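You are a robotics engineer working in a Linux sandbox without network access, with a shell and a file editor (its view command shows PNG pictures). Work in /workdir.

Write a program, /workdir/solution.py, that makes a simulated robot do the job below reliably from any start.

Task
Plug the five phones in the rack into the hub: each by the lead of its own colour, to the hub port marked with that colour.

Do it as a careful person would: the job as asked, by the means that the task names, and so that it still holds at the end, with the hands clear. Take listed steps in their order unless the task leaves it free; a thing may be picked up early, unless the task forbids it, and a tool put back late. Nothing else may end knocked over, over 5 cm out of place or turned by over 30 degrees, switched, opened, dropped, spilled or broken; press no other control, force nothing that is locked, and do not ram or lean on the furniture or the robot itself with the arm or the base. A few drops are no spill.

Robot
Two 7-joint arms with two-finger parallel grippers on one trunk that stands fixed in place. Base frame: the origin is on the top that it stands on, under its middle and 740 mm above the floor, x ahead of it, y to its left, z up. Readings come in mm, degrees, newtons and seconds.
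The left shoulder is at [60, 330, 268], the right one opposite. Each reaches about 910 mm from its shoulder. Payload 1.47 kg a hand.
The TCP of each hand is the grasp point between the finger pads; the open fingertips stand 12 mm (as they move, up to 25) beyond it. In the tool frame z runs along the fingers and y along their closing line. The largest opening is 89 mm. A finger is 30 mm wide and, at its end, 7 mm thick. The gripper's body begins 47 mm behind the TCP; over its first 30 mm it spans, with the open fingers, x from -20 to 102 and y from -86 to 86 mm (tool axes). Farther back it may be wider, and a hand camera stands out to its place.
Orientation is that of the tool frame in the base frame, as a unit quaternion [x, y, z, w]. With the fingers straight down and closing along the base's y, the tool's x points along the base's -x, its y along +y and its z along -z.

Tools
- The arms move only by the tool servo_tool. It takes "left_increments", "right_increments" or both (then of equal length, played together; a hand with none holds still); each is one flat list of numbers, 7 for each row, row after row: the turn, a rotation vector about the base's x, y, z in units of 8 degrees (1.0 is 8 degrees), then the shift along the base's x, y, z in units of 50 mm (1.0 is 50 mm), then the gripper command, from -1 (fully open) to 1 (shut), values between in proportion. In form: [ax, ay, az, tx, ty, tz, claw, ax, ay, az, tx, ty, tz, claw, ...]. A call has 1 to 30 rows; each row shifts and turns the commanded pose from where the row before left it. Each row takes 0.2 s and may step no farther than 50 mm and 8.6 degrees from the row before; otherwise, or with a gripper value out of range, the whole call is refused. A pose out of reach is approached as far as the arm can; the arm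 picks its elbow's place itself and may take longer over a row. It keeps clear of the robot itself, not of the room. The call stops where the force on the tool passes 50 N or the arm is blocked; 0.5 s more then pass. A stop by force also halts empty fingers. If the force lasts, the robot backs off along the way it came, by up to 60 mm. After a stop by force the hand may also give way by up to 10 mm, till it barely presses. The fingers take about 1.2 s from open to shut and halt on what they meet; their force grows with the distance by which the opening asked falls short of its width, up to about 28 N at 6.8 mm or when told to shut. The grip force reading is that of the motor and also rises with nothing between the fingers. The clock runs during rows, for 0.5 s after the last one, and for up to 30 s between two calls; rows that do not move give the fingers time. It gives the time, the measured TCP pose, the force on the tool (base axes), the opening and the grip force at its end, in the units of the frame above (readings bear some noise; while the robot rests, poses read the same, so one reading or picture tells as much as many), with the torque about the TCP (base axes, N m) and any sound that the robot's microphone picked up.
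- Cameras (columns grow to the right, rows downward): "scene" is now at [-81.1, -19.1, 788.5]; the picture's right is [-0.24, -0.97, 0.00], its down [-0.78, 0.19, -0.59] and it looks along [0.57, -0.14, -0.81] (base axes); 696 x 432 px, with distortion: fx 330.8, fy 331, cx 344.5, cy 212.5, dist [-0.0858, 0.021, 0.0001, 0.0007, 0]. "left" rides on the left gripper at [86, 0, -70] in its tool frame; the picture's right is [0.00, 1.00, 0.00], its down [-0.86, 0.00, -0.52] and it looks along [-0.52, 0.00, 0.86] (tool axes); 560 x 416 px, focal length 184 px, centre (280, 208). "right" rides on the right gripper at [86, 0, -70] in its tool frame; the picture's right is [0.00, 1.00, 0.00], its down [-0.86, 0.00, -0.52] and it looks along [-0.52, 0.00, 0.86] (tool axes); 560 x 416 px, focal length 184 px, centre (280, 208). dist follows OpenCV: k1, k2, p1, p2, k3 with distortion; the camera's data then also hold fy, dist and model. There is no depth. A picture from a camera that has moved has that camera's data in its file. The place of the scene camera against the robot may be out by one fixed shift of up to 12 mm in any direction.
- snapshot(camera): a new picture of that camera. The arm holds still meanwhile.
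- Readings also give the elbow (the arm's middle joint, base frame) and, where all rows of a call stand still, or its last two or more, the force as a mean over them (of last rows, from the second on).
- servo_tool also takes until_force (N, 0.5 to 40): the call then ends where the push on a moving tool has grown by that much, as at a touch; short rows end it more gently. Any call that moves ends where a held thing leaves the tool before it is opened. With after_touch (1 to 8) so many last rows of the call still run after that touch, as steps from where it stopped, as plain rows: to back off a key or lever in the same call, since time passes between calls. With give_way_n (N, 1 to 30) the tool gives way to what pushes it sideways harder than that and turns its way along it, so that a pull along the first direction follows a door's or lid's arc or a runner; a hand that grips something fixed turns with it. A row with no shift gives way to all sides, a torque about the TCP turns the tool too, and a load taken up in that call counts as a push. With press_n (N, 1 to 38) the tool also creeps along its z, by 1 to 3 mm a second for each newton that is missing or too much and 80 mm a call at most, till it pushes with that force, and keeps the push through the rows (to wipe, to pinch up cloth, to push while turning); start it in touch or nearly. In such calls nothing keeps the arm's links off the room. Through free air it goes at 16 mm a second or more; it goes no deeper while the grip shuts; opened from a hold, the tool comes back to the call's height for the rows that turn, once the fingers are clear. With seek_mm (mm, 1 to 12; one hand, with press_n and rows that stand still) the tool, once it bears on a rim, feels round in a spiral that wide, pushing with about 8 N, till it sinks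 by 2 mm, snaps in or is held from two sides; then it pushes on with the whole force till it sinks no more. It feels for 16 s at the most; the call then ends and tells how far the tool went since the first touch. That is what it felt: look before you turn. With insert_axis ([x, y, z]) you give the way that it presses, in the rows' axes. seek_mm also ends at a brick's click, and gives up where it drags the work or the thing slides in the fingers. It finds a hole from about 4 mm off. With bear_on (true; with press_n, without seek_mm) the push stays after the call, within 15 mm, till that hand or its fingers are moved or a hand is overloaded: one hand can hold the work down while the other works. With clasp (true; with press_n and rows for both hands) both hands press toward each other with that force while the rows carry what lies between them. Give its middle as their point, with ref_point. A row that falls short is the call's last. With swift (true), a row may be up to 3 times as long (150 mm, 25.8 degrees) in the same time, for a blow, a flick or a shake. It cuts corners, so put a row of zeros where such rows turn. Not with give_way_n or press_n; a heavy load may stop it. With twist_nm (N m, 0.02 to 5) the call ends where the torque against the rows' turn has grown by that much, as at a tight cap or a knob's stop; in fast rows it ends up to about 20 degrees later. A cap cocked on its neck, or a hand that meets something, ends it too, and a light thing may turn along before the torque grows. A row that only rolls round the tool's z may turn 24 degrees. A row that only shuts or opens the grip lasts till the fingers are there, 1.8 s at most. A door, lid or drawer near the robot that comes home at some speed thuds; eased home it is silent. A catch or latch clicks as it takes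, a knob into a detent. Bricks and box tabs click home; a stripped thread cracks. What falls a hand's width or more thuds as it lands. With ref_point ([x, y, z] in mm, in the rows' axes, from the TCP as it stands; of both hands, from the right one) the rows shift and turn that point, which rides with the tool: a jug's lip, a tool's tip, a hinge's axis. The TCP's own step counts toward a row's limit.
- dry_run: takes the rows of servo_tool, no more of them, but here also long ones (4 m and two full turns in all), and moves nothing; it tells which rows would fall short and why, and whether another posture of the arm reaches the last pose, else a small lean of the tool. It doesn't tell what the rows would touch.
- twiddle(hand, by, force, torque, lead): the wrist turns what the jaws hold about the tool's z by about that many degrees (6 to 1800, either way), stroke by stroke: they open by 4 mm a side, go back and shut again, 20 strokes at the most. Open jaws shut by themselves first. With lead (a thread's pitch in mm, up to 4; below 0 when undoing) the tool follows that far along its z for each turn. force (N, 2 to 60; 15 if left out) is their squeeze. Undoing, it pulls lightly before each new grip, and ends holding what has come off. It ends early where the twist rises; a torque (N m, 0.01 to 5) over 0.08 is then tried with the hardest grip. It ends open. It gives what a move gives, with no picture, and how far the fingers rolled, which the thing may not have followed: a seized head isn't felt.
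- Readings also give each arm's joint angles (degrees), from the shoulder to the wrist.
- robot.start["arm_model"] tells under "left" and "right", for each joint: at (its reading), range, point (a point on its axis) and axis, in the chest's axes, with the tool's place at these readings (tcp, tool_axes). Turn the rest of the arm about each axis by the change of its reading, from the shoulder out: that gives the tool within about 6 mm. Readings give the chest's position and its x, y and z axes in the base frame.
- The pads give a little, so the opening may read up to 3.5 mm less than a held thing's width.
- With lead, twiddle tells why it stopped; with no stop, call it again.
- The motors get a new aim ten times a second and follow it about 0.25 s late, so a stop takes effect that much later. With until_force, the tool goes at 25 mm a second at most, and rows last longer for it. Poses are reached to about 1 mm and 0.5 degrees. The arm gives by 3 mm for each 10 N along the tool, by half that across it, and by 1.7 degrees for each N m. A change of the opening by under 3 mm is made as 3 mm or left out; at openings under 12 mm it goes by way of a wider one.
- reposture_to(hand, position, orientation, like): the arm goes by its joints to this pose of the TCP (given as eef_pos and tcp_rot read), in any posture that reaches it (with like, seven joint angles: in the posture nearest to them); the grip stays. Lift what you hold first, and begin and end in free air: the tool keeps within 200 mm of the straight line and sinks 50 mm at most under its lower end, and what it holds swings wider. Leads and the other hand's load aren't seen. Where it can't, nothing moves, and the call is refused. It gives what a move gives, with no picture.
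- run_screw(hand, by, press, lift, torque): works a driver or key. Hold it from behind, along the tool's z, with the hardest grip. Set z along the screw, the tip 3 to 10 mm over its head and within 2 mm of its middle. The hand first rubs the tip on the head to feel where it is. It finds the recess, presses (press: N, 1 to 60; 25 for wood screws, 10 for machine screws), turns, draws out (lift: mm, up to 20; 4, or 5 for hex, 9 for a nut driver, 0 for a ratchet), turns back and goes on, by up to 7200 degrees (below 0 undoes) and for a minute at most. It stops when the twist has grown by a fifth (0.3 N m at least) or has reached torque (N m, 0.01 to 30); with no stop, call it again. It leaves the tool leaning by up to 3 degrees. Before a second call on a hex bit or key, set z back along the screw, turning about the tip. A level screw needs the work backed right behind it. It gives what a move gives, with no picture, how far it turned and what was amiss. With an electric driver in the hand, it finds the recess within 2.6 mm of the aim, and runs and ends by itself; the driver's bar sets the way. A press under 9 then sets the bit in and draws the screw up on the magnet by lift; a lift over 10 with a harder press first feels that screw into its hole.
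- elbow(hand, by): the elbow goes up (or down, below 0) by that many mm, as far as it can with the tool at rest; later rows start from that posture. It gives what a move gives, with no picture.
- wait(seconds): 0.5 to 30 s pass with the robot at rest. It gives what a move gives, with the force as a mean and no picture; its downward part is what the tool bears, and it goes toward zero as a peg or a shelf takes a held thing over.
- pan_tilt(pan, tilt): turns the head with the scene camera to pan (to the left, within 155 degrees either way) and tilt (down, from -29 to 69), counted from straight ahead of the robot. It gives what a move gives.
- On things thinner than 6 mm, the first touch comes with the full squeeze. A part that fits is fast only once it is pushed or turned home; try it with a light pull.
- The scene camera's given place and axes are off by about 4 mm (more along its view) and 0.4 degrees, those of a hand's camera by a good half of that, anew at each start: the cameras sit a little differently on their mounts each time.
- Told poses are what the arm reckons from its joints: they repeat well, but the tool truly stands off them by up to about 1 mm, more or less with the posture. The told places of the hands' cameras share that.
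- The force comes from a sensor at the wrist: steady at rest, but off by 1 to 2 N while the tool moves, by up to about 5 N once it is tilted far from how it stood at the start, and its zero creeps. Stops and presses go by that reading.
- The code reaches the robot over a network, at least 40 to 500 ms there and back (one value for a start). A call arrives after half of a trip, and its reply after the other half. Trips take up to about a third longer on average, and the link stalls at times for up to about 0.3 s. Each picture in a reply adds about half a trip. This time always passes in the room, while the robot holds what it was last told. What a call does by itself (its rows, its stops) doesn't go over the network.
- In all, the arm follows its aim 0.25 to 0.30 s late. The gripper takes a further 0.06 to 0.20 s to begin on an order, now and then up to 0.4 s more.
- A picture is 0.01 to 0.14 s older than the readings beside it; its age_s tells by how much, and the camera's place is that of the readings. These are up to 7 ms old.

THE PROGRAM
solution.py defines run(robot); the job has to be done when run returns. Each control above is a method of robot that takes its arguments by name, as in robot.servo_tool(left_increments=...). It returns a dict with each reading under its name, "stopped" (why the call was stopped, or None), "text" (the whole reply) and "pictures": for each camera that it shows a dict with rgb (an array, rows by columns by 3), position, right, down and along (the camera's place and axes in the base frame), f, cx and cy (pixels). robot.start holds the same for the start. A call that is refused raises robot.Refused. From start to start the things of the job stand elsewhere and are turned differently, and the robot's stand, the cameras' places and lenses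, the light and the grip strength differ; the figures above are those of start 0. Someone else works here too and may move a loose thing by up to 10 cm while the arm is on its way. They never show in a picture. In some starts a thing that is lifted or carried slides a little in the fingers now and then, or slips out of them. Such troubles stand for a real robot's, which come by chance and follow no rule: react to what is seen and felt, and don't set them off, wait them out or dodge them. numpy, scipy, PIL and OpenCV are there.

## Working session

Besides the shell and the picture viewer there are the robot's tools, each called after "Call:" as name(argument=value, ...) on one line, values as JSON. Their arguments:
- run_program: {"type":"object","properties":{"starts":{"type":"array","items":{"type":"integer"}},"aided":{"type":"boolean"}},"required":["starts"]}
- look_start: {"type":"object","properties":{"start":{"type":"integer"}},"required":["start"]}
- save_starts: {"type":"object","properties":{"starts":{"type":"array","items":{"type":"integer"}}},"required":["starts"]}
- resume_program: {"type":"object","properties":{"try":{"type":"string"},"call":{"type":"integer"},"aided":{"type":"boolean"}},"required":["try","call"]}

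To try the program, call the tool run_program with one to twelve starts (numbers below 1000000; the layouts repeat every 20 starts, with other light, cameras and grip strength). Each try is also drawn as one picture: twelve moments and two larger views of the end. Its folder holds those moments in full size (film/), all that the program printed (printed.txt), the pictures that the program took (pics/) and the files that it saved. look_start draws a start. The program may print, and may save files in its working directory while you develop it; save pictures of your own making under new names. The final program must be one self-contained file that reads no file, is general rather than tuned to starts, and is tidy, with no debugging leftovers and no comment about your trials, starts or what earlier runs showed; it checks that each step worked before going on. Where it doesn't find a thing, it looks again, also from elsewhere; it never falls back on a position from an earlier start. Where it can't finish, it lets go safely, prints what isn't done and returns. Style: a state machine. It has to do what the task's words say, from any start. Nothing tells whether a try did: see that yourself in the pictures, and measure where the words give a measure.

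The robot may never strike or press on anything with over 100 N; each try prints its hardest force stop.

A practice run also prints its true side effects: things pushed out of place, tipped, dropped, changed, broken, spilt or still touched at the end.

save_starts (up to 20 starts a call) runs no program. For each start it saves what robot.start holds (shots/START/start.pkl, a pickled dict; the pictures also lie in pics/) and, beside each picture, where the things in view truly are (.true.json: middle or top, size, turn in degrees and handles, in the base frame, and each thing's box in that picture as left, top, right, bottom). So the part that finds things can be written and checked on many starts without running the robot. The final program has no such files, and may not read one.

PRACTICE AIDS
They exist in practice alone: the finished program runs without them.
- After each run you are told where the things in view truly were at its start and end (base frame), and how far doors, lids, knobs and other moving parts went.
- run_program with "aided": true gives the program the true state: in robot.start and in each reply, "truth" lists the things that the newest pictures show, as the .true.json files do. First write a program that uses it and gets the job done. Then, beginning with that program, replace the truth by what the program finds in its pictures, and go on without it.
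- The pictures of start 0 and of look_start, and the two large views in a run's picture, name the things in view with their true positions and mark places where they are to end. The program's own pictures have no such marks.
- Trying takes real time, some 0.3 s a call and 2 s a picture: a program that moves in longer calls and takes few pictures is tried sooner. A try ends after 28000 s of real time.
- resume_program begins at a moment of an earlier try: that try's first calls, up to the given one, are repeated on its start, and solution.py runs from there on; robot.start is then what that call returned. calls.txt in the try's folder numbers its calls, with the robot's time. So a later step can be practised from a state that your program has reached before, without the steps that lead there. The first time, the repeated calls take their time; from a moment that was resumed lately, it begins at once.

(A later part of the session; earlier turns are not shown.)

Call:
run_program(starts=[40,41,42,43,44,45,46,47,48,49,50,51], aided=true)

```text
start 40: the program ran to its end; ended at 726 s after 548 calls; force stops 0; side effects: none; picture: runs/026_start40/film.png
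truly, at the start (base frame, mm): green lead middle [516.0, -419.0, 7.0]; green flat plug middle [374.0, -432.0, 9.0], turned 96.0 degrees; green small plug middle [657.0, -405.0, 9.0], turned -85.0 degrees; red lead middle [501.0, -382.0, 7.0]; red flat plug middle [644.0, -368.0, 9.0], turned -85.0 degrees; red small plug middle [360.0, -395.0, 9.0], turned 95.0 degrees; purple lead middle [508.0, -343.0, 7.0]; purple flat plug middle [365.0, -357.0, 9.0], turned 96.0 degrees; purple small plug middle [649.0, -330.0, 9.0], turned -85.0 degrees; blue lead middle [492.0, -306.0, 7.0]; blue flat plug middle [634.0, -293.0, 9.0], turned -85.0 degrees; blue small plug middle [351.0, -320.0, 9.0], turned 95.0 degrees; yellow lead middle [498.0, -268.0, 7.0]; yellow flat plug middle [355.0, -281.0, 9.0], turned 96.0 degrees; yellow small plug middle [639.0, -254.0, 9.0], turned -85.0 degrees; flashing hub middle [334.0, 61.0, 86.0], turned 95.0 degrees
truly, at the end (base frame, mm): green lead middle [471.0, 145.0, 44.0]; green flat plug middle [367.0, 168.0, 88.0], turned 97.0 degrees; green small plug middle [456.0, 71.0, 49.0], turned 96.0 degrees; red lead middle [484.0, -23.0, 55.0]; red flat plug middle [379.0, 12.0, 88.0], turned 95.0 degrees; red small plug middle [471.0, -105.0, 49.0], turned 95.0 degrees; purple lead middle [469.0, 167.0, 56.0]; purple flat plug middle [371.0, 115.0, 88.0], turned 93.0 degrees; purple small plug middle [441.0, 246.0, 49.0], turned 95.0 degrees; blue lead middle [477.0, 91.0, 46.0]; blue flat plug middle [375.0, 64.0, 88.0], turned 94.0 degrees; blue small plug middle [449.0, 158.0, 49.0], turned 94.0 degrees; yellow lead middle [481.0, 3.0, 44.0]; yellow flat plug middle [384.0, -39.0, 88.0], turned 96.0 degrees; yellow small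 plug middle [463.0, -17.0, 49.0], turned 95.0 degrees; blue staff t-shirt middle [127.0, 552.0, 44.0], its own corners (two of the hem, then the upper outer ends) [[135.0, 458.0, 3.0], [108.0, 562.0, 2.0], [256.0, 471.0, 12.0], [68.0, 483.0, 1.0]], the middle of its top edge [159.0, 662.0, 4.0], 12% lying open
Setback in RELEASE: the plug did not stay in
All five phones are plugged into the hub.
real 2352 cpu 20 sim 726 calls 548 probes 12

start 41: the program ran to its end; ended at 833 s after 603 calls; force stops 0; side effects: none; picture: runs/026_start41/film.png
truly, at the start (base frame, mm): green lead middle [473.0, -380.0, 7.0]; green flat plug middle [329.0, -384.0, 9.0], turned 92.0 degrees; green small plug middle [614.0, -376.0, 9.0], turned -88.0 degrees; red lead middle [460.0, -342.0, 7.0]; red flat plug middle [603.0, -338.0, 9.0], turned -88.0 degrees; red small plug middle [319.0, -346.0, 9.0], turned 92.0 degrees; purple lead middle [470.0, -304.0, 7.0]; purple flat plug middle [326.0, -308.0, 9.0], turned 92.0 degrees; purple small plug middle [611.0, -300.0, 9.0], turned -88.0 degrees; blue lead middle [456.0, -266.0, 7.0]; blue flat plug middle [599.0, -262.0, 9.0], turned -88.0 degrees; blue small plug middle [314.0, -270.0, 9.0], turned 92.0 degrees; yellow lead middle [465.0, -228.0, 7.0]; yellow flat plug middle [321.0, -232.0, 9.0], turned 92.0 degrees; yellow small plug middle [606.0, -224.0, 9.0], turned -88.0 degrees; cased phone middle [371.0, -59.0, 49.0], turned 80.0 degrees
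truly, at the end (base frame, mm): green lead middle [517.0, 168.0, 44.0]; green flat plug middle [423.0, 217.0, 88.0], turned 82.0 degrees; green small plug middle [484.0, 100.0, 49.0], turned 82.0 degrees; red lead middle [486.0, 2.0, 56.0]; red flat plug middle [395.0, 63.0, 88.0], turned 80.0 degrees; red small plug middle [452.0, -74.0, 49.0], turned 79.0 degrees; purple lead middle [521.0, 189.0, 56.0]; purple flat plug middle [413.0, 165.0, 88.0], turned 78.0 degrees; purple small plug middle [516.0, 273.0, 49.0], turned 80.0 degrees; blue lead middle [513.0, 114.0, 50.0]; blue flat plug middle [404.0, 114.0, 88.0], turned 77.0 degrees; blue small plug middle [500.0, 186.0, 49.0], turned 79.0 degrees; yellow lead middle [490.0, 29.0, 44.0]; yellow flat plug middle [385.0, 12.0, 88.0], turned 81.0 degrees; yellow small plug middle [468.0, 13.0, 49.0], turned 80.0 degrees; cased phone middle [433.0, 288.0, 49.0], turned 80.0 degrees
Setback in RELEASE: the plug did not stay in
Setback in CARRY: the right arm was held up
All five phones are plugged into the hub.
real 2565 cpu 21 sim 832 calls 603 probes 15

start 42: the program ran to its end; ended at 902 s after 618 calls; force stops 0; side effects: none; picture: runs/026_start42/film.png
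truly, at the start (base frame, mm): green lead middle [439.0, -373.0, 7.0]; green flat plug middle [296.0, -363.0, 9.0], turned 86.0 degrees; green small plug middle [580.0, -384.0, 9.0], turned -94.0 degrees; red lead middle [430.0, -334.0, 7.0]; red flat plug middle [573.0, -345.0, 9.0], turned -94.0 degrees; red small plug middle [289.0, -324.0, 9.0], turned 86.0 degrees; purple lead middle [444.0, -298.0, 7.0]; purple flat plug middle [301.0, -287.0, 9.0], turned 86.0 degrees; purple small plug middle [585.0, -308.0, 9.0], turned -94.0 degrees; blue lead middle [434.0, -258.0, 7.0]; blue flat plug middle [577.0, -269.0, 9.0], turned -94.0 degrees; blue small plug middle [293.0, -248.0, 9.0], turned 86.0 degrees; yellow lead middle [447.0, -222.0, 7.0]; yellow flat plug middle [304.0, -211.0, 9.0], turned 86.0 degrees; yellow small plug middle [588.0, -232.0, 9.0], turned -94.0 degrees; cased phone middle [362.0, -52.0, 49.0], turned 83.0 degrees
truly, at the end (base frame, mm): green lead middle [492.0, 182.0, 41.0]; green flat plug middle [397.0, 226.0, 88.0], turned 84.0 degrees; green small plug middle [465.0, 113.0, 49.0], turned 84.0 degrees; red lead middle [473.0, 15.0, 56.0]; red flat plug middle [378.0, 71.0, 88.0], turned 84.0 degrees; red small plug middle [444.0, -62.0, 49.0], turned 83.0 degrees; purple lead middle [497.0, 205.0, 56.0]; purple flat plug middle [391.0, 174.0, 88.0], turned 82.0 degrees; purple small plug middle [486.0, 288.0, 49.0], turned 83.0 degrees; blue lead middle [493.0, 129.0, 51.0]; blue flat plug middle [385.0, 122.0, 88.0], turned 81.0 degrees; blue small plug middle [476.0, 200.0, 49.0], turned 82.0 degrees; yellow lead middle [476.0, 42.0, 44.0]; yellow flat plug middle [372.0, 20.0, 88.0], turned 84.0 degrees; yellow small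 plug middle [455.0, 25.0, 49.0], turned 83.0 degrees; cased phone middle [403.0, 298.0, 49.0], turned 83.0 degrees
Setback in CARRY: the right arm was held up
Setback in PUSH: injected miss
All five phones are plugged into the hub.
real 2746 cpu 23 sim 901 calls 618 probes 10

start 43: the program ran to its end; ended at 823 s after 602 calls; force stops 0; side effects: none; picture: runs/026_start43/film.png
truly, at the start (base frame, mm): green lead middle [502.0, -433.0, 7.0]; green flat plug middle [359.0, -434.0, 9.0], turned 90.0 degrees; green small plug middle [643.0, -432.0, 9.0], turned -90.0 degrees; red lead middle [490.0, -395.0, 7.0]; red flat plug middle [633.0, -394.0, 9.0], turned -90.0 degrees; red small plug middle [349.0, -396.0, 9.0], turned 90.0 degrees; purple lead middle [501.0, -357.0, 7.0]; purple flat plug middle [357.0, -358.0, 9.0], turned 90.0 degrees; purple small plug middle [642.0, -356.0, 9.0], turned -90.0 degrees; blue lead middle [488.0, -319.0, 7.0]; blue flat plug middle [631.0, -318.0, 9.0], turned -90.0 degrees; blue small plug middle [346.0, -320.0, 9.0], turned 90.0 degrees; yellow lead middle [498.0, -281.0, 7.0]; yellow flat plug middle [354.0, -282.0, 9.0], turned 90.0 degrees; yellow small plug middle [639.0, -280.0, 9.0], turned -90.0 degrees; flashing hub middle [386.0, 57.0, 86.0], turned 88.0 degrees
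truly, at the end (base frame, mm): green lead middle [531.0, 126.0, 44.0]; green flat plug middle [432.0, 161.0, 88.0], turned 92.0 degrees; green small plug middle [509.0, 53.0, 49.0], turned 89.0 degrees; red lead middle [525.0, -43.0, 56.0]; red flat plug middle [425.0, 4.0, 88.0], turned 88.0 degrees; red small plug middle [502.0, -123.0, 49.0], turned 88.0 degrees; purple lead middle [533.0, 147.0, 56.0]; purple flat plug middle [430.0, 107.0, 88.0], turned 86.0 degrees; purple small plug middle [515.0, 229.0, 49.0], turned 88.0 degrees; blue lead middle [535.0, 71.0, 50.0]; blue flat plug middle [428.0, 55.0, 88.0], turned 86.0 degrees; blue small plug middle [512.0, 141.0, 49.0], turned 86.0 degrees; yellow lead middle [526.0, -17.0, 44.0]; yellow flat plug middle [424.0, -48.0, 88.0], turned 91.0 degrees; yellow small plug middle [505.0, -35.0, 49.0], turned 88.0 degrees; blue staff t-shirt middle [127.0, 552.0, 44.0], its own corners (two of the hem, then the upper outer ends) [[135.0, 458.0, 3.0], [108.0, 562.0, 2.0], [256.0, 471.0, 12.0], [68.0, 483.0, 1.0]], the middle of its top edge [159.0, 662.0, 4.0], 12% lying open
Setback in CARRY: the left arm was held up
Setback in RELEASE: the plug did not stay in
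All five phones are plugged into the hub.
real 2487 cpu 22 sim 822 calls 602 probes 11

start 44: the program ran to its end; ended at 971 s after 642 calls; force stops 0; side effects: none; picture: runs/026_start44/film.png
truly, at the start (base frame, mm): green lead middle [439.0, -352.0, 7.0]; green flat plug middle [296.0, -355.0, 9.0], turned 91.0 degrees; green small plug middle [580.0, -348.0, 9.0], turned -89.0 degrees; red lead middle [426.0, -314.0, 7.0]; red flat plug middle [570.0, -310.0, 9.0], turned -89.0 degrees; red small plug middle [285.0, -317.0, 9.0], turned 91.0 degrees; purple lead middle [436.0, -276.0, 7.0]; purple flat plug middle [293.0, -279.0, 9.0], turned 91.0 degrees; purple small plug middle [577.0, -272.0, 9.0], turned -89.0 degrees; blue lead middle [422.0, -238.0, 7.0]; blue flat plug middle [566.0, -234.0, 9.0], turned -89.0 degrees; blue small plug middle [281.0, -241.0, 9.0], turned 91.0 degrees; yellow lead middle [432.0, -200.0, 7.0]; yellow flat plug middle [288.0, -203.0, 9.0], turned 91.0 degrees; yellow small plug middle [573.0, -196.0, 9.0], turned -89.0 degrees; lead mat middle [430.0, -276.0, 3.0], turned 91.0 degrees
truly, at the end (base frame, mm): green lead middle [491.0, 237.0, 35.0]; green flat plug middle [389.0, 239.0, 88.0], turned 107.0 degrees; green small plug middle [566.0, 171.0, 8.0], turned -107.0 degrees; red lead middle [539.0, 71.0, 56.0]; red flat plug middle [429.0, 88.0, 88.0], turned 105.0 degrees; red small plug middle [540.0, -11.0, 49.0], turned 105.0 degrees; purple lead middle [490.0, 257.0, 55.0]; purple flat plug middle [403.0, 188.0, 88.0], turned 103.0 degrees; purple small plug middle [449.0, 329.0, 49.0], turned 105.0 degrees; blue lead middle [510.0, 190.0, 45.0]; blue flat plug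 middle [416.0, 138.0, 88.0], turned 104.0 degrees; blue small plug middle [472.0, 244.0, 49.0], turned 105.0 degrees; yellow lead middle [531.0, 97.0, 44.0]; yellow flat plug middle [443.0, 38.0, 88.0], turned 106.0 degrees; yellow small plug middle [517.0, 74.0, 49.0], turned 105.0 degrees; cased phone middle [368.0, 307.0, 49.0], turned 105.0 degrees
Setback in PUSH: injected miss
Not plugged in: the green lead to its phone
real 2818 cpu 25 sim 970 calls 642 probes 10

start 45: the program ran to its end; ended at 1083 s after 736 calls; force stops 0; side effects: none; picture: runs/026_start45/film.png
truly, at the start (base frame, mm): green lead middle [501.0, -424.0, 7.0]; green flat plug middle [357.0, -421.0, 9.0], turned 89.0 degrees; green small plug middle [642.0, -428.0, 9.0], turned -91.0 degrees; red lead middle [490.0, -386.0, 7.0]; red flat plug middle [633.0, -389.0, 9.0], turned -91.0 degrees; red small plug middle [349.0, -382.0, 9.0], turned 89.0 degrees; purple lead middle [502.0, -348.0, 7.0]; purple flat plug middle [358.0, -345.0, 9.0], turned 89.0 degrees; purple small plug middle [643.0, -352.0, 9.0], turned -91.0 degrees; blue lead middle [490.0, -310.0, 7.0]; blue flat plug middle [633.0, -313.0, 9.0], turned -91.0 degrees; blue small plug middle [348.0, -306.0, 9.0], turned 89.0 degrees; yellow lead middle [501.0, -272.0, 7.0]; yellow flat plug middle [357.0, -269.0, 9.0], turned 89.0 degrees; yellow small plug middle [642.0, -276.0, 9.0], turned -91.0 degrees; flashing hub middle [401.0, 83.0, 86.0], turned 80.0 degrees
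truly, at the end (base frame, mm): green lead middle [552.0, 130.0, 41.0]; green flat plug middle [460.0, 178.0, 88.0], turned 81.0 degrees; green small plug middle [522.0, 62.0, 49.0], turned 83.0 degrees; red lead middle [537.0, -41.0, 45.0]; red flat plug middle [433.0, 24.0, 88.0], turned 80.0 degrees; red small plug middle [553.0, -150.0, 7.0], turned 138.0 degrees; purple lead middle [559.0, 152.0, 56.0]; purple flat plug middle [451.0, 126.0, 88.0], turned 79.0 degrees; purple small plug middle [553.0, 235.0, 49.0], turned 80.0 degrees; blue lead middle [551.0, 76.0, 50.0]; blue flat plug middle [442.0, 75.0, 88.0], turned 78.0 degrees; blue small plug middle [537.0, 148.0, 49.0], turned 79.0 degrees; yellow lead middle [529.0, -11.0, 45.0]; yellow flat plug middle [424.0, -27.0, 88.0], turned 81.0 degrees; yellow small plug middle [507.0, -26.0, 49.0], turned 80.0 degrees; blue staff t-shirt middle [127.0, 552.0, 44.0], its own corners (two of the hem, then the upper outer ends) [[135.0, 458.0, 3.0], [108.0, 562.0, 2.0], [256.0, 471.0, 12.0], [68.0, 483.0, 1.0]], the middle of its top edge [159.0, 662.0, 4.0], 12% lying open
Setback in PUSH: injected miss
Setback in GRIP: the fingers missed the plug
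Setback in CARRY: the right arm was held up
Setback in GRIP: the fingers missed the plug
Setback in GRIP: the fingers missed the plug
Setback in GRIP: the fingers missed the plug
Setback in GRIP: the fingers missed the plug
Setback in GRIP: the fingers missed the plug
Setback in PUT_DOWN: the right arm was held up
Not plugged in: the red lead to its phone
real 2992 cpu 26 sim 1082 calls 736 probes 16

start 46: the program ran to its end; ended at 877 s after 638 calls; force stops 0; side effects: none; picture: runs/026_start46/film.png
truly, at the start (base frame, mm): green lead middle [468.0, -418.0, 7.0]; green flat plug middle [325.0, -409.0, 9.0], turned 87.0 degrees; green small plug middle [610.0, -427.0, 9.0], turned -94.0 degrees; red lead middle [459.0, -379.0, 7.0]; red flat plug middle [602.0, -388.0, 9.0], turned -94.0 degrees; red small plug middle [318.0, -371.0, 9.0], turned 86.0 degrees; purple lead middle [472.0, -342.0, 7.0]; purple flat plug middle [329.0, -333.0, 9.0], turned 87.0 degrees; purple small plug middle [613.0, -351.0, 9.0], turned -94.0 degrees; blue lead middle [462.0, -303.0, 7.0]; blue flat plug middle [605.0, -312.0, 9.0], turned -94.0 degrees; blue small plug middle [321.0, -295.0, 9.0], turned 86.0 degrees; yellow lead middle [474.0, -266.0, 7.0]; yellow flat plug middle [331.0, -257.0, 9.0], turned 87.0 degrees; yellow small plug middle [615.0, -275.0, 9.0], turned -94.0 degrees; flashing hub middle [365.0, 60.0, 86.0], turned 88.0 degrees
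truly, at the end (base frame, mm): green lead middle [510.0, 129.0, 44.0]; green flat plug middle [409.0, 163.0, 88.0], turned 90.0 degrees; green small plug middle [488.0, 57.0, 49.0], turned 90.0 degrees; red lead middle [505.0, -39.0, 56.0]; red flat plug middle [405.0, 7.0, 88.0], turned 89.0 degrees; red small plug middle [482.0, -120.0, 49.0], turned 88.0 degrees; purple lead middle [511.0, 151.0, 56.0]; purple flat plug middle [408.0, 111.0, 88.0], turned 87.0 degrees; purple small plug middle [493.0, 233.0, 49.0], turned 89.0 degrees; blue lead middle [511.0, 75.0, 46.0]; blue flat plug middle [406.0, 59.0, 88.0], turned 87.0 degrees; blue small plug middle [490.0, 144.0, 49.0], turned 88.0 degrees; yellow lead middle [500.0, -10.0, 44.0]; yellow flat plug middle [403.0, -45.0, 88.0], turned 89.0 degrees; yellow small plug middle [485.0, -31.0, 49.0], turned 88.0 degrees; blue staff t-shirt middle [127.0, 552.0, 44.0], its own corners (two of the hem, then the upper outer ends) [[135.0, 458.0, 3.0], [108.0, 562.0, 2.0], [256.0, 471.0, 12.0], [68.0, 483.0, 1.0]], the middle of its top edge [159.0, 662.0, 4.0], 12% lying open
Setback in PUSH: injected miss
Setback in CARRY: the right arm was held up
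All five phones are plugged into the hub.
real 2753 cpu 26 sim 876 calls 638 probes 11

start 47: the program ran to its end; ended at 946 s after 598 calls; force stops 0; side effects: none; picture: runs/026_start47/film.png
truly, at the start (base frame, mm): green lead middle [464.0, -453.0, 7.0]; green flat plug middle [321.0, -449.0, 9.0], turned 88.0 degrees; green small plug middle [606.0, -457.0, 9.0], turned -92.0 degrees; red lead middle [454.0, -415.0, 7.0]; red flat plug middle [597.0, -419.0, 9.0], turned -92.0 degrees; red small plug middle [312.0, -410.0, 9.0], turned 88.0 degrees; purple lead middle [466.0, -377.0, 7.0]; purple flat plug middle [322.0, -373.0, 9.0], turned 88.0 degrees; purple small plug middle [607.0, -381.0, 9.0], turned -92.0 degrees; blue lead middle [454.0, -338.0, 7.0]; blue flat plug middle [597.0, -343.0, 9.0], turned -92.0 degrees; blue small plug middle [313.0, -334.0, 9.0], turned 88.0 degrees; yellow lead middle [465.0, -301.0, 7.0]; yellow flat plug middle [321.0, -297.0, 9.0], turned 88.0 degrees; yellow small plug middle [606.0, -305.0, 9.0], turned -92.0 degrees; flashing hub middle [357.0, 27.0, 86.0], turned 88.0 degrees
truly, at the end (base frame, mm): green lead middle [503.0, 95.0, 44.0]; green flat plug middle [402.0, 130.0, 88.0], turned 90.0 degrees; green small plug middle [480.0, 23.0, 49.0], turned 90.0 degrees; red lead middle [497.0, -73.0, 56.0]; red flat plug middle [397.0, -26.0, 88.0], turned 89.0 degrees; red small plug middle [474.0, -153.0, 49.0], turned 88.0 degrees; purple lead middle [504.0, 117.0, 56.0]; purple flat plug middle [400.0, 77.0, 88.0], turned 87.0 degrees; purple small plug middle [486.0, 199.0, 49.0], turned 88.0 degrees; blue lead middle [503.0, 41.0, 46.0]; blue flat plug middle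 [399.0, 25.0, 88.0], turned 87.0 degrees; blue small plug middle [483.0, 111.0, 49.0], turned 87.0 degrees; yellow lead middle [497.0, -46.0, 46.0]; yellow flat plug middle [395.0, -78.0, 88.0], turned 89.0 degrees; yellow small plug middle [477.0, -65.0, 49.0], turned 88.0 degrees; blue staff t-shirt middle [77.0, 502.0, 44.0], its own corners (two of the hem, then the upper outer ends) [[85.0, 408.0, 3.0], [58.0, 512.0, 2.0], [206.0, 421.0, 12.0], [18.0, 433.0, 1.0]], the middle of its top edge [109.0, 612.0, 4.0], 12% lying open
Setback in CARRY: the right arm was held up
Setback in CARRY: the right arm was held up
Setback in GRIP: the right arm was held up
All five phones are plugged into the hub.
real 2721 cpu 23 sim 946 calls 598 probes 10

start 48: the program ran to its end; ended at 811 s after 583 calls; force stops 0; side effects: none; picture: runs/026_start48/film.png
truly, at the start (base frame, mm): green lead middle [507.0, -421.0, 7.0]; green flat plug middle [364.0, -418.0, 9.0], turned 89.0 degrees; green small plug middle [649.0, -424.0, 9.0], turned -91.0 degrees; red lead middle [496.0, -382.0, 7.0]; red flat plug middle [640.0, -385.0, 9.0], turned -91.0 degrees; red small plug middle [355.0, -380.0, 9.0], turned 89.0 degrees; purple lead middle [508.0, -345.0, 7.0]; purple flat plug middle [364.0, -342.0, 9.0], turned 89.0 degrees; purple small plug middle [649.0, -348.0, 9.0], turned -91.0 degrees; blue lead middle [496.0, -306.0, 7.0]; blue flat plug middle [639.0, -309.0, 9.0], turned -91.0 degrees; blue small plug middle [354.0, -304.0, 9.0], turned 89.0 degrees; yellow lead middle [506.0, -269.0, 7.0]; yellow flat plug middle [363.0, -266.0, 9.0], turned 89.0 degrees; yellow small plug middle [648.0, -271.0, 9.0], turned -91.0 degrees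; flashing hub middle [404.0, 90.0, 86.0], turned 88.0 degrees
truly, at the end (base frame, mm): green lead middle [548.0, 158.0, 44.0]; green flat plug middle [448.0, 192.0, 88.0], turned 89.0 degrees; green small plug middle [526.0, 86.0, 49.0], turned 91.0 degrees; red lead middle [543.0, -10.0, 56.0]; red flat plug middle [443.0, 37.0, 88.0], turned 89.0 degrees; red small plug middle [520.0, -90.0, 49.0], turned 88.0 degrees; purple lead middle [550.0, 180.0, 56.0]; purple flat plug middle [446.0, 140.0, 88.0], turned 86.0 degrees; purple small plug middle [531.0, 262.0, 49.0], turned 89.0 degrees; blue lead middle [552.0, 104.0, 50.0]; blue flat plug middle [445.0, 88.0, 88.0], turned 86.0 degrees; blue small plug middle [529.0, 173.0, 49.0], turned 88.0 degrees; yellow lead middle [543.0, 16.0, 46.0]; yellow flat plug middle [441.0, -15.0, 88.0], turned 89.0 degrees; yellow small plug middle [523.0, -2.0, 49.0], turned 88.0 degrees; blue staff t-shirt middle [127.0, 552.0, 44.0], its own corners (two of the hem, then the upper outer ends) [[135.0, 458.0, 3.0], [108.0, 562.0, 2.0], [256.0, 471.0, 12.0], [68.0, 483.0, 1.0]], the middle of its top edge [159.0, 662.0, 4.0], 12% lying open
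Setback in RELEASE: the plug did not stay in
Setback in PUSH: injected miss
All five phones are plugged into the hub.
real 2592 cpu 21 sim 810 calls 583 probes 13

start 49: the program ran to its end; ended at 992 s after 589 calls; force stops 0; side effects: none; picture: runs/026_start49/film.png
truly, at the start (base frame, mm): green lead middle [461.0, -372.0, 7.0]; green flat plug middle [318.0, -364.0, 9.0], turned 87.0 degrees; green small plug middle [602.0, -379.0, 9.0], turned -93.0 degrees; red lead middle [451.0, -333.0, 7.0]; red flat plug middle [595.0, -341.0, 9.0], turned -93.0 degrees; red small plug middle [310.0, -326.0, 9.0], turned 87.0 degrees; purple lead middle [464.0, -296.0, 7.0]; purple flat plug middle [321.0, -288.0, 9.0], turned 87.0 degrees; purple small plug middle [605.0, -303.0, 9.0], turned -93.0 degrees; blue lead middle [453.0, -257.0, 7.0]; blue flat plug middle [597.0, -265.0, 9.0], turned -93.0 degrees; blue small plug middle [312.0, -250.0, 9.0], turned 87.0 degrees; yellow lead middle [465.0, -220.0, 7.0]; yellow flat plug middle [322.0, -212.0, 9.0], turned 87.0 degrees; yellow small plug middle [606.0, -227.0, 9.0], turned -93.0 degrees; cased phone middle [379.0, -60.0, 49.0], turned 80.0 degrees
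truly, at the end (base frame, mm): green lead middle [522.0, 169.0, 43.0]; green flat plug middle [427.0, 216.0, 88.0], turned 83.0 degrees; green small plug middle [490.0, 100.0, 49.0], turned 85.0 degrees; red lead middle [493.0, 4.0, 56.0]; red flat plug middle [401.0, 62.0, 88.0], turned 81.0 degrees; red small plug middle [460.0, -74.0, 49.0], turned 80.0 degrees; purple lead middle [526.0, 190.0, 56.0]; purple flat plug middle [418.0, 164.0, 88.0], turned 80.0 degrees; purple small plug middle [519.0, 274.0, 49.0], turned 81.0 degrees; blue lead middle [519.0, 116.0, 50.0]; blue flat plug middle [410.0, 113.0, 88.0], turned 79.0 degrees; blue small plug middle [504.0, 187.0, 49.0], turned 80.0 degrees; yellow lead middle [496.0, 32.0, 51.0]; yellow flat plug middle [392.0, 11.0, 88.0], turned 81.0 degrees; yellow small plug middle [475.0, 13.0, 49.0], turned 80.0 degrees; cased phone middle [436.0, 287.0, 49.0], turned 80.0 degrees
Setback in CARRY: the left arm was held up
Setback in PUSH: injected miss
All five phones are plugged into the hub.
real 2856 cpu 21 sim 992 calls 589 probes 11

start 50: the program ran to its end; ended at 875 s after 684 calls; force stops 0; side effects: none; picture: runs/026_start50/film.png
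truly, at the start (base frame, mm): green lead middle [513.0, -352.0, 7.0]; green flat plug middle [370.0, -354.0, 9.0], turned 91.0 degrees; green small plug middle [655.0, -349.0, 9.0], turned -89.0 degrees; red lead middle [501.0, -314.0, 7.0]; red flat plug middle [644.0, -312.0, 9.0], turned -89.0 degrees; red small plug middle [359.0, -316.0, 9.0], turned 91.0 degrees; purple lead middle [511.0, -276.0, 7.0]; purple flat plug middle [368.0, -278.0, 9.0], turned 91.0 degrees; purple small plug middle [652.0, -274.0, 9.0], turned -89.0 degrees; blue lead middle [498.0, -238.0, 7.0]; blue flat plug middle [641.0, -236.0, 9.0], turned -89.0 degrees; blue small plug middle [356.0, -240.0, 9.0], turned 91.0 degrees; yellow lead middle [507.0, -200.0, 7.0]; yellow flat plug middle [363.0, -202.0, 9.0], turned 91.0 degrees; yellow small plug middle [648.0, -198.0, 9.0], turned -89.0 degrees; cased phone middle [395.0, -39.0, 49.0], turned 94.0 degrees
truly, at the end (base frame, mm): green lead middle [481.0, 215.0, 43.0]; green flat plug middle [377.0, 241.0, 88.0], turned 96.0 degrees; green small plug middle [466.0, 143.0, 49.0], turned 97.0 degrees; red lead middle [491.0, 49.0, 55.0]; red flat plug middle [388.0, 85.0, 88.0], turned 95.0 degrees; red small plug middle [477.0, -33.0, 49.0], turned 94.0 degrees; purple lead middle [480.0, 239.0, 56.0]; purple flat plug middle [381.0, 189.0, 88.0], turned 93.0 degrees; purple small plug middle [453.0, 318.0, 49.0], turned 94.0 degrees; blue lead middle [490.0, 164.0, 51.0]; blue flat plug middle [384.0, 136.0, 88.0], turned 92.0 degrees; blue small plug middle [459.0, 230.0, 49.0], turned 93.0 degrees; yellow lead middle [489.0, 75.0, 45.0]; yellow flat plug middle [391.0, 33.0, 88.0], turned 95.0 degrees; yellow small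 plug middle [471.0, 55.0, 49.0], turned 93.0 degrees; cased phone middle [370.0, 312.0, 49.0], turned 94.0 degrees
Setback in PUSH: injected miss
All five phones are plugged into the hub.
real 2987 cpu 21 sim 875 calls 684 probes 23

start 51: the program ran to its end; ended at 898 s after 639 calls; force stops 0; side effects: none; picture: runs/026_start51/film.png
truly, at the start (base frame, mm): green lead middle [480.0, -412.0, 7.0]; green flat plug middle [337.0, -400.0, 9.0], turned 85.0 degrees; green small plug middle [621.0, -424.0, 9.0], turned -95.0 degrees; red lead middle [471.0, -373.0, 7.0]; red flat plug middle [614.0, -385.0, 9.0], turned -95.0 degrees; red small plug middle [331.0, -362.0, 9.0], turned 85.0 degrees; purple lead middle [486.0, -336.0, 7.0]; purple flat plug middle [342.0, -325.0, 9.0], turned 85.0 degrees; purple small plug middle [626.0, -348.0, 9.0], turned -95.0 degrees; blue lead middle [476.0, -297.0, 7.0]; blue flat plug middle [619.0, -309.0, 9.0], turned -95.0 degrees; blue small plug middle [335.0, -286.0, 9.0], turned 85.0 degrees; yellow lead middle [489.0, -260.0, 7.0]; yellow flat plug middle [346.0, -249.0, 9.0], turned 85.0 degrees; yellow small plug middle [629.0, -272.0, 9.0], turned -95.0 degrees; flashing hub middle [345.0, 58.0, 86.0], turned 102.0 degrees
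truly, at the end (base frame, mm): green lead middle [470.0, 158.0, 44.0]; green flat plug middle [365.0, 168.0, 88.0], turned 102.0 degrees; green small plug middle [465.0, 83.0, 49.0], turned 102.0 degrees; red lead middle [504.0, -7.0, 56.0]; red flat plug middle [396.0, 16.0, 88.0], turned 102.0 degrees; red small plug middle [501.0, -90.0, 49.0], turned 102.0 degrees; purple lead middle [467.0, 180.0, 55.0]; purple flat plug middle [376.0, 117.0, 88.0], turned 100.0 degrees; purple small plug middle [431.0, 256.0, 49.0], turned 102.0 degrees; blue lead middle [484.0, 106.0, 45.0]; blue flat plug middle [386.0, 66.0, 88.0], turned 99.0 degrees; blue small plug middle [448.0, 169.0, 49.0], turned 101.0 degrees; yellow lead middle [498.0, 19.0, 44.0]; yellow flat plug middle [407.0, -35.0, 88.0], turned 103.0 degrees; yellow small plug middle [483.0, -4.0, 49.0], turned 102.0 degrees; blue staff t-shirt middle [127.0, 552.0, 44.0], its own corners (two of the hem, then the upper outer ends) [[135.0, 458.0, 3.0], [108.0, 562.0, 2.0], [256.0, 471.0, 12.0], [68.0, 483.0, 1.0]], the middle of its top edge [159.0, 662.0, 4.0], 12% lying open
Setback in CARRY: the right arm was held up
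Setback in PUSH: injected miss
All five phones are plugged into the hub.
real 2753 cpu 26 sim 898 calls 639 probes 11
```

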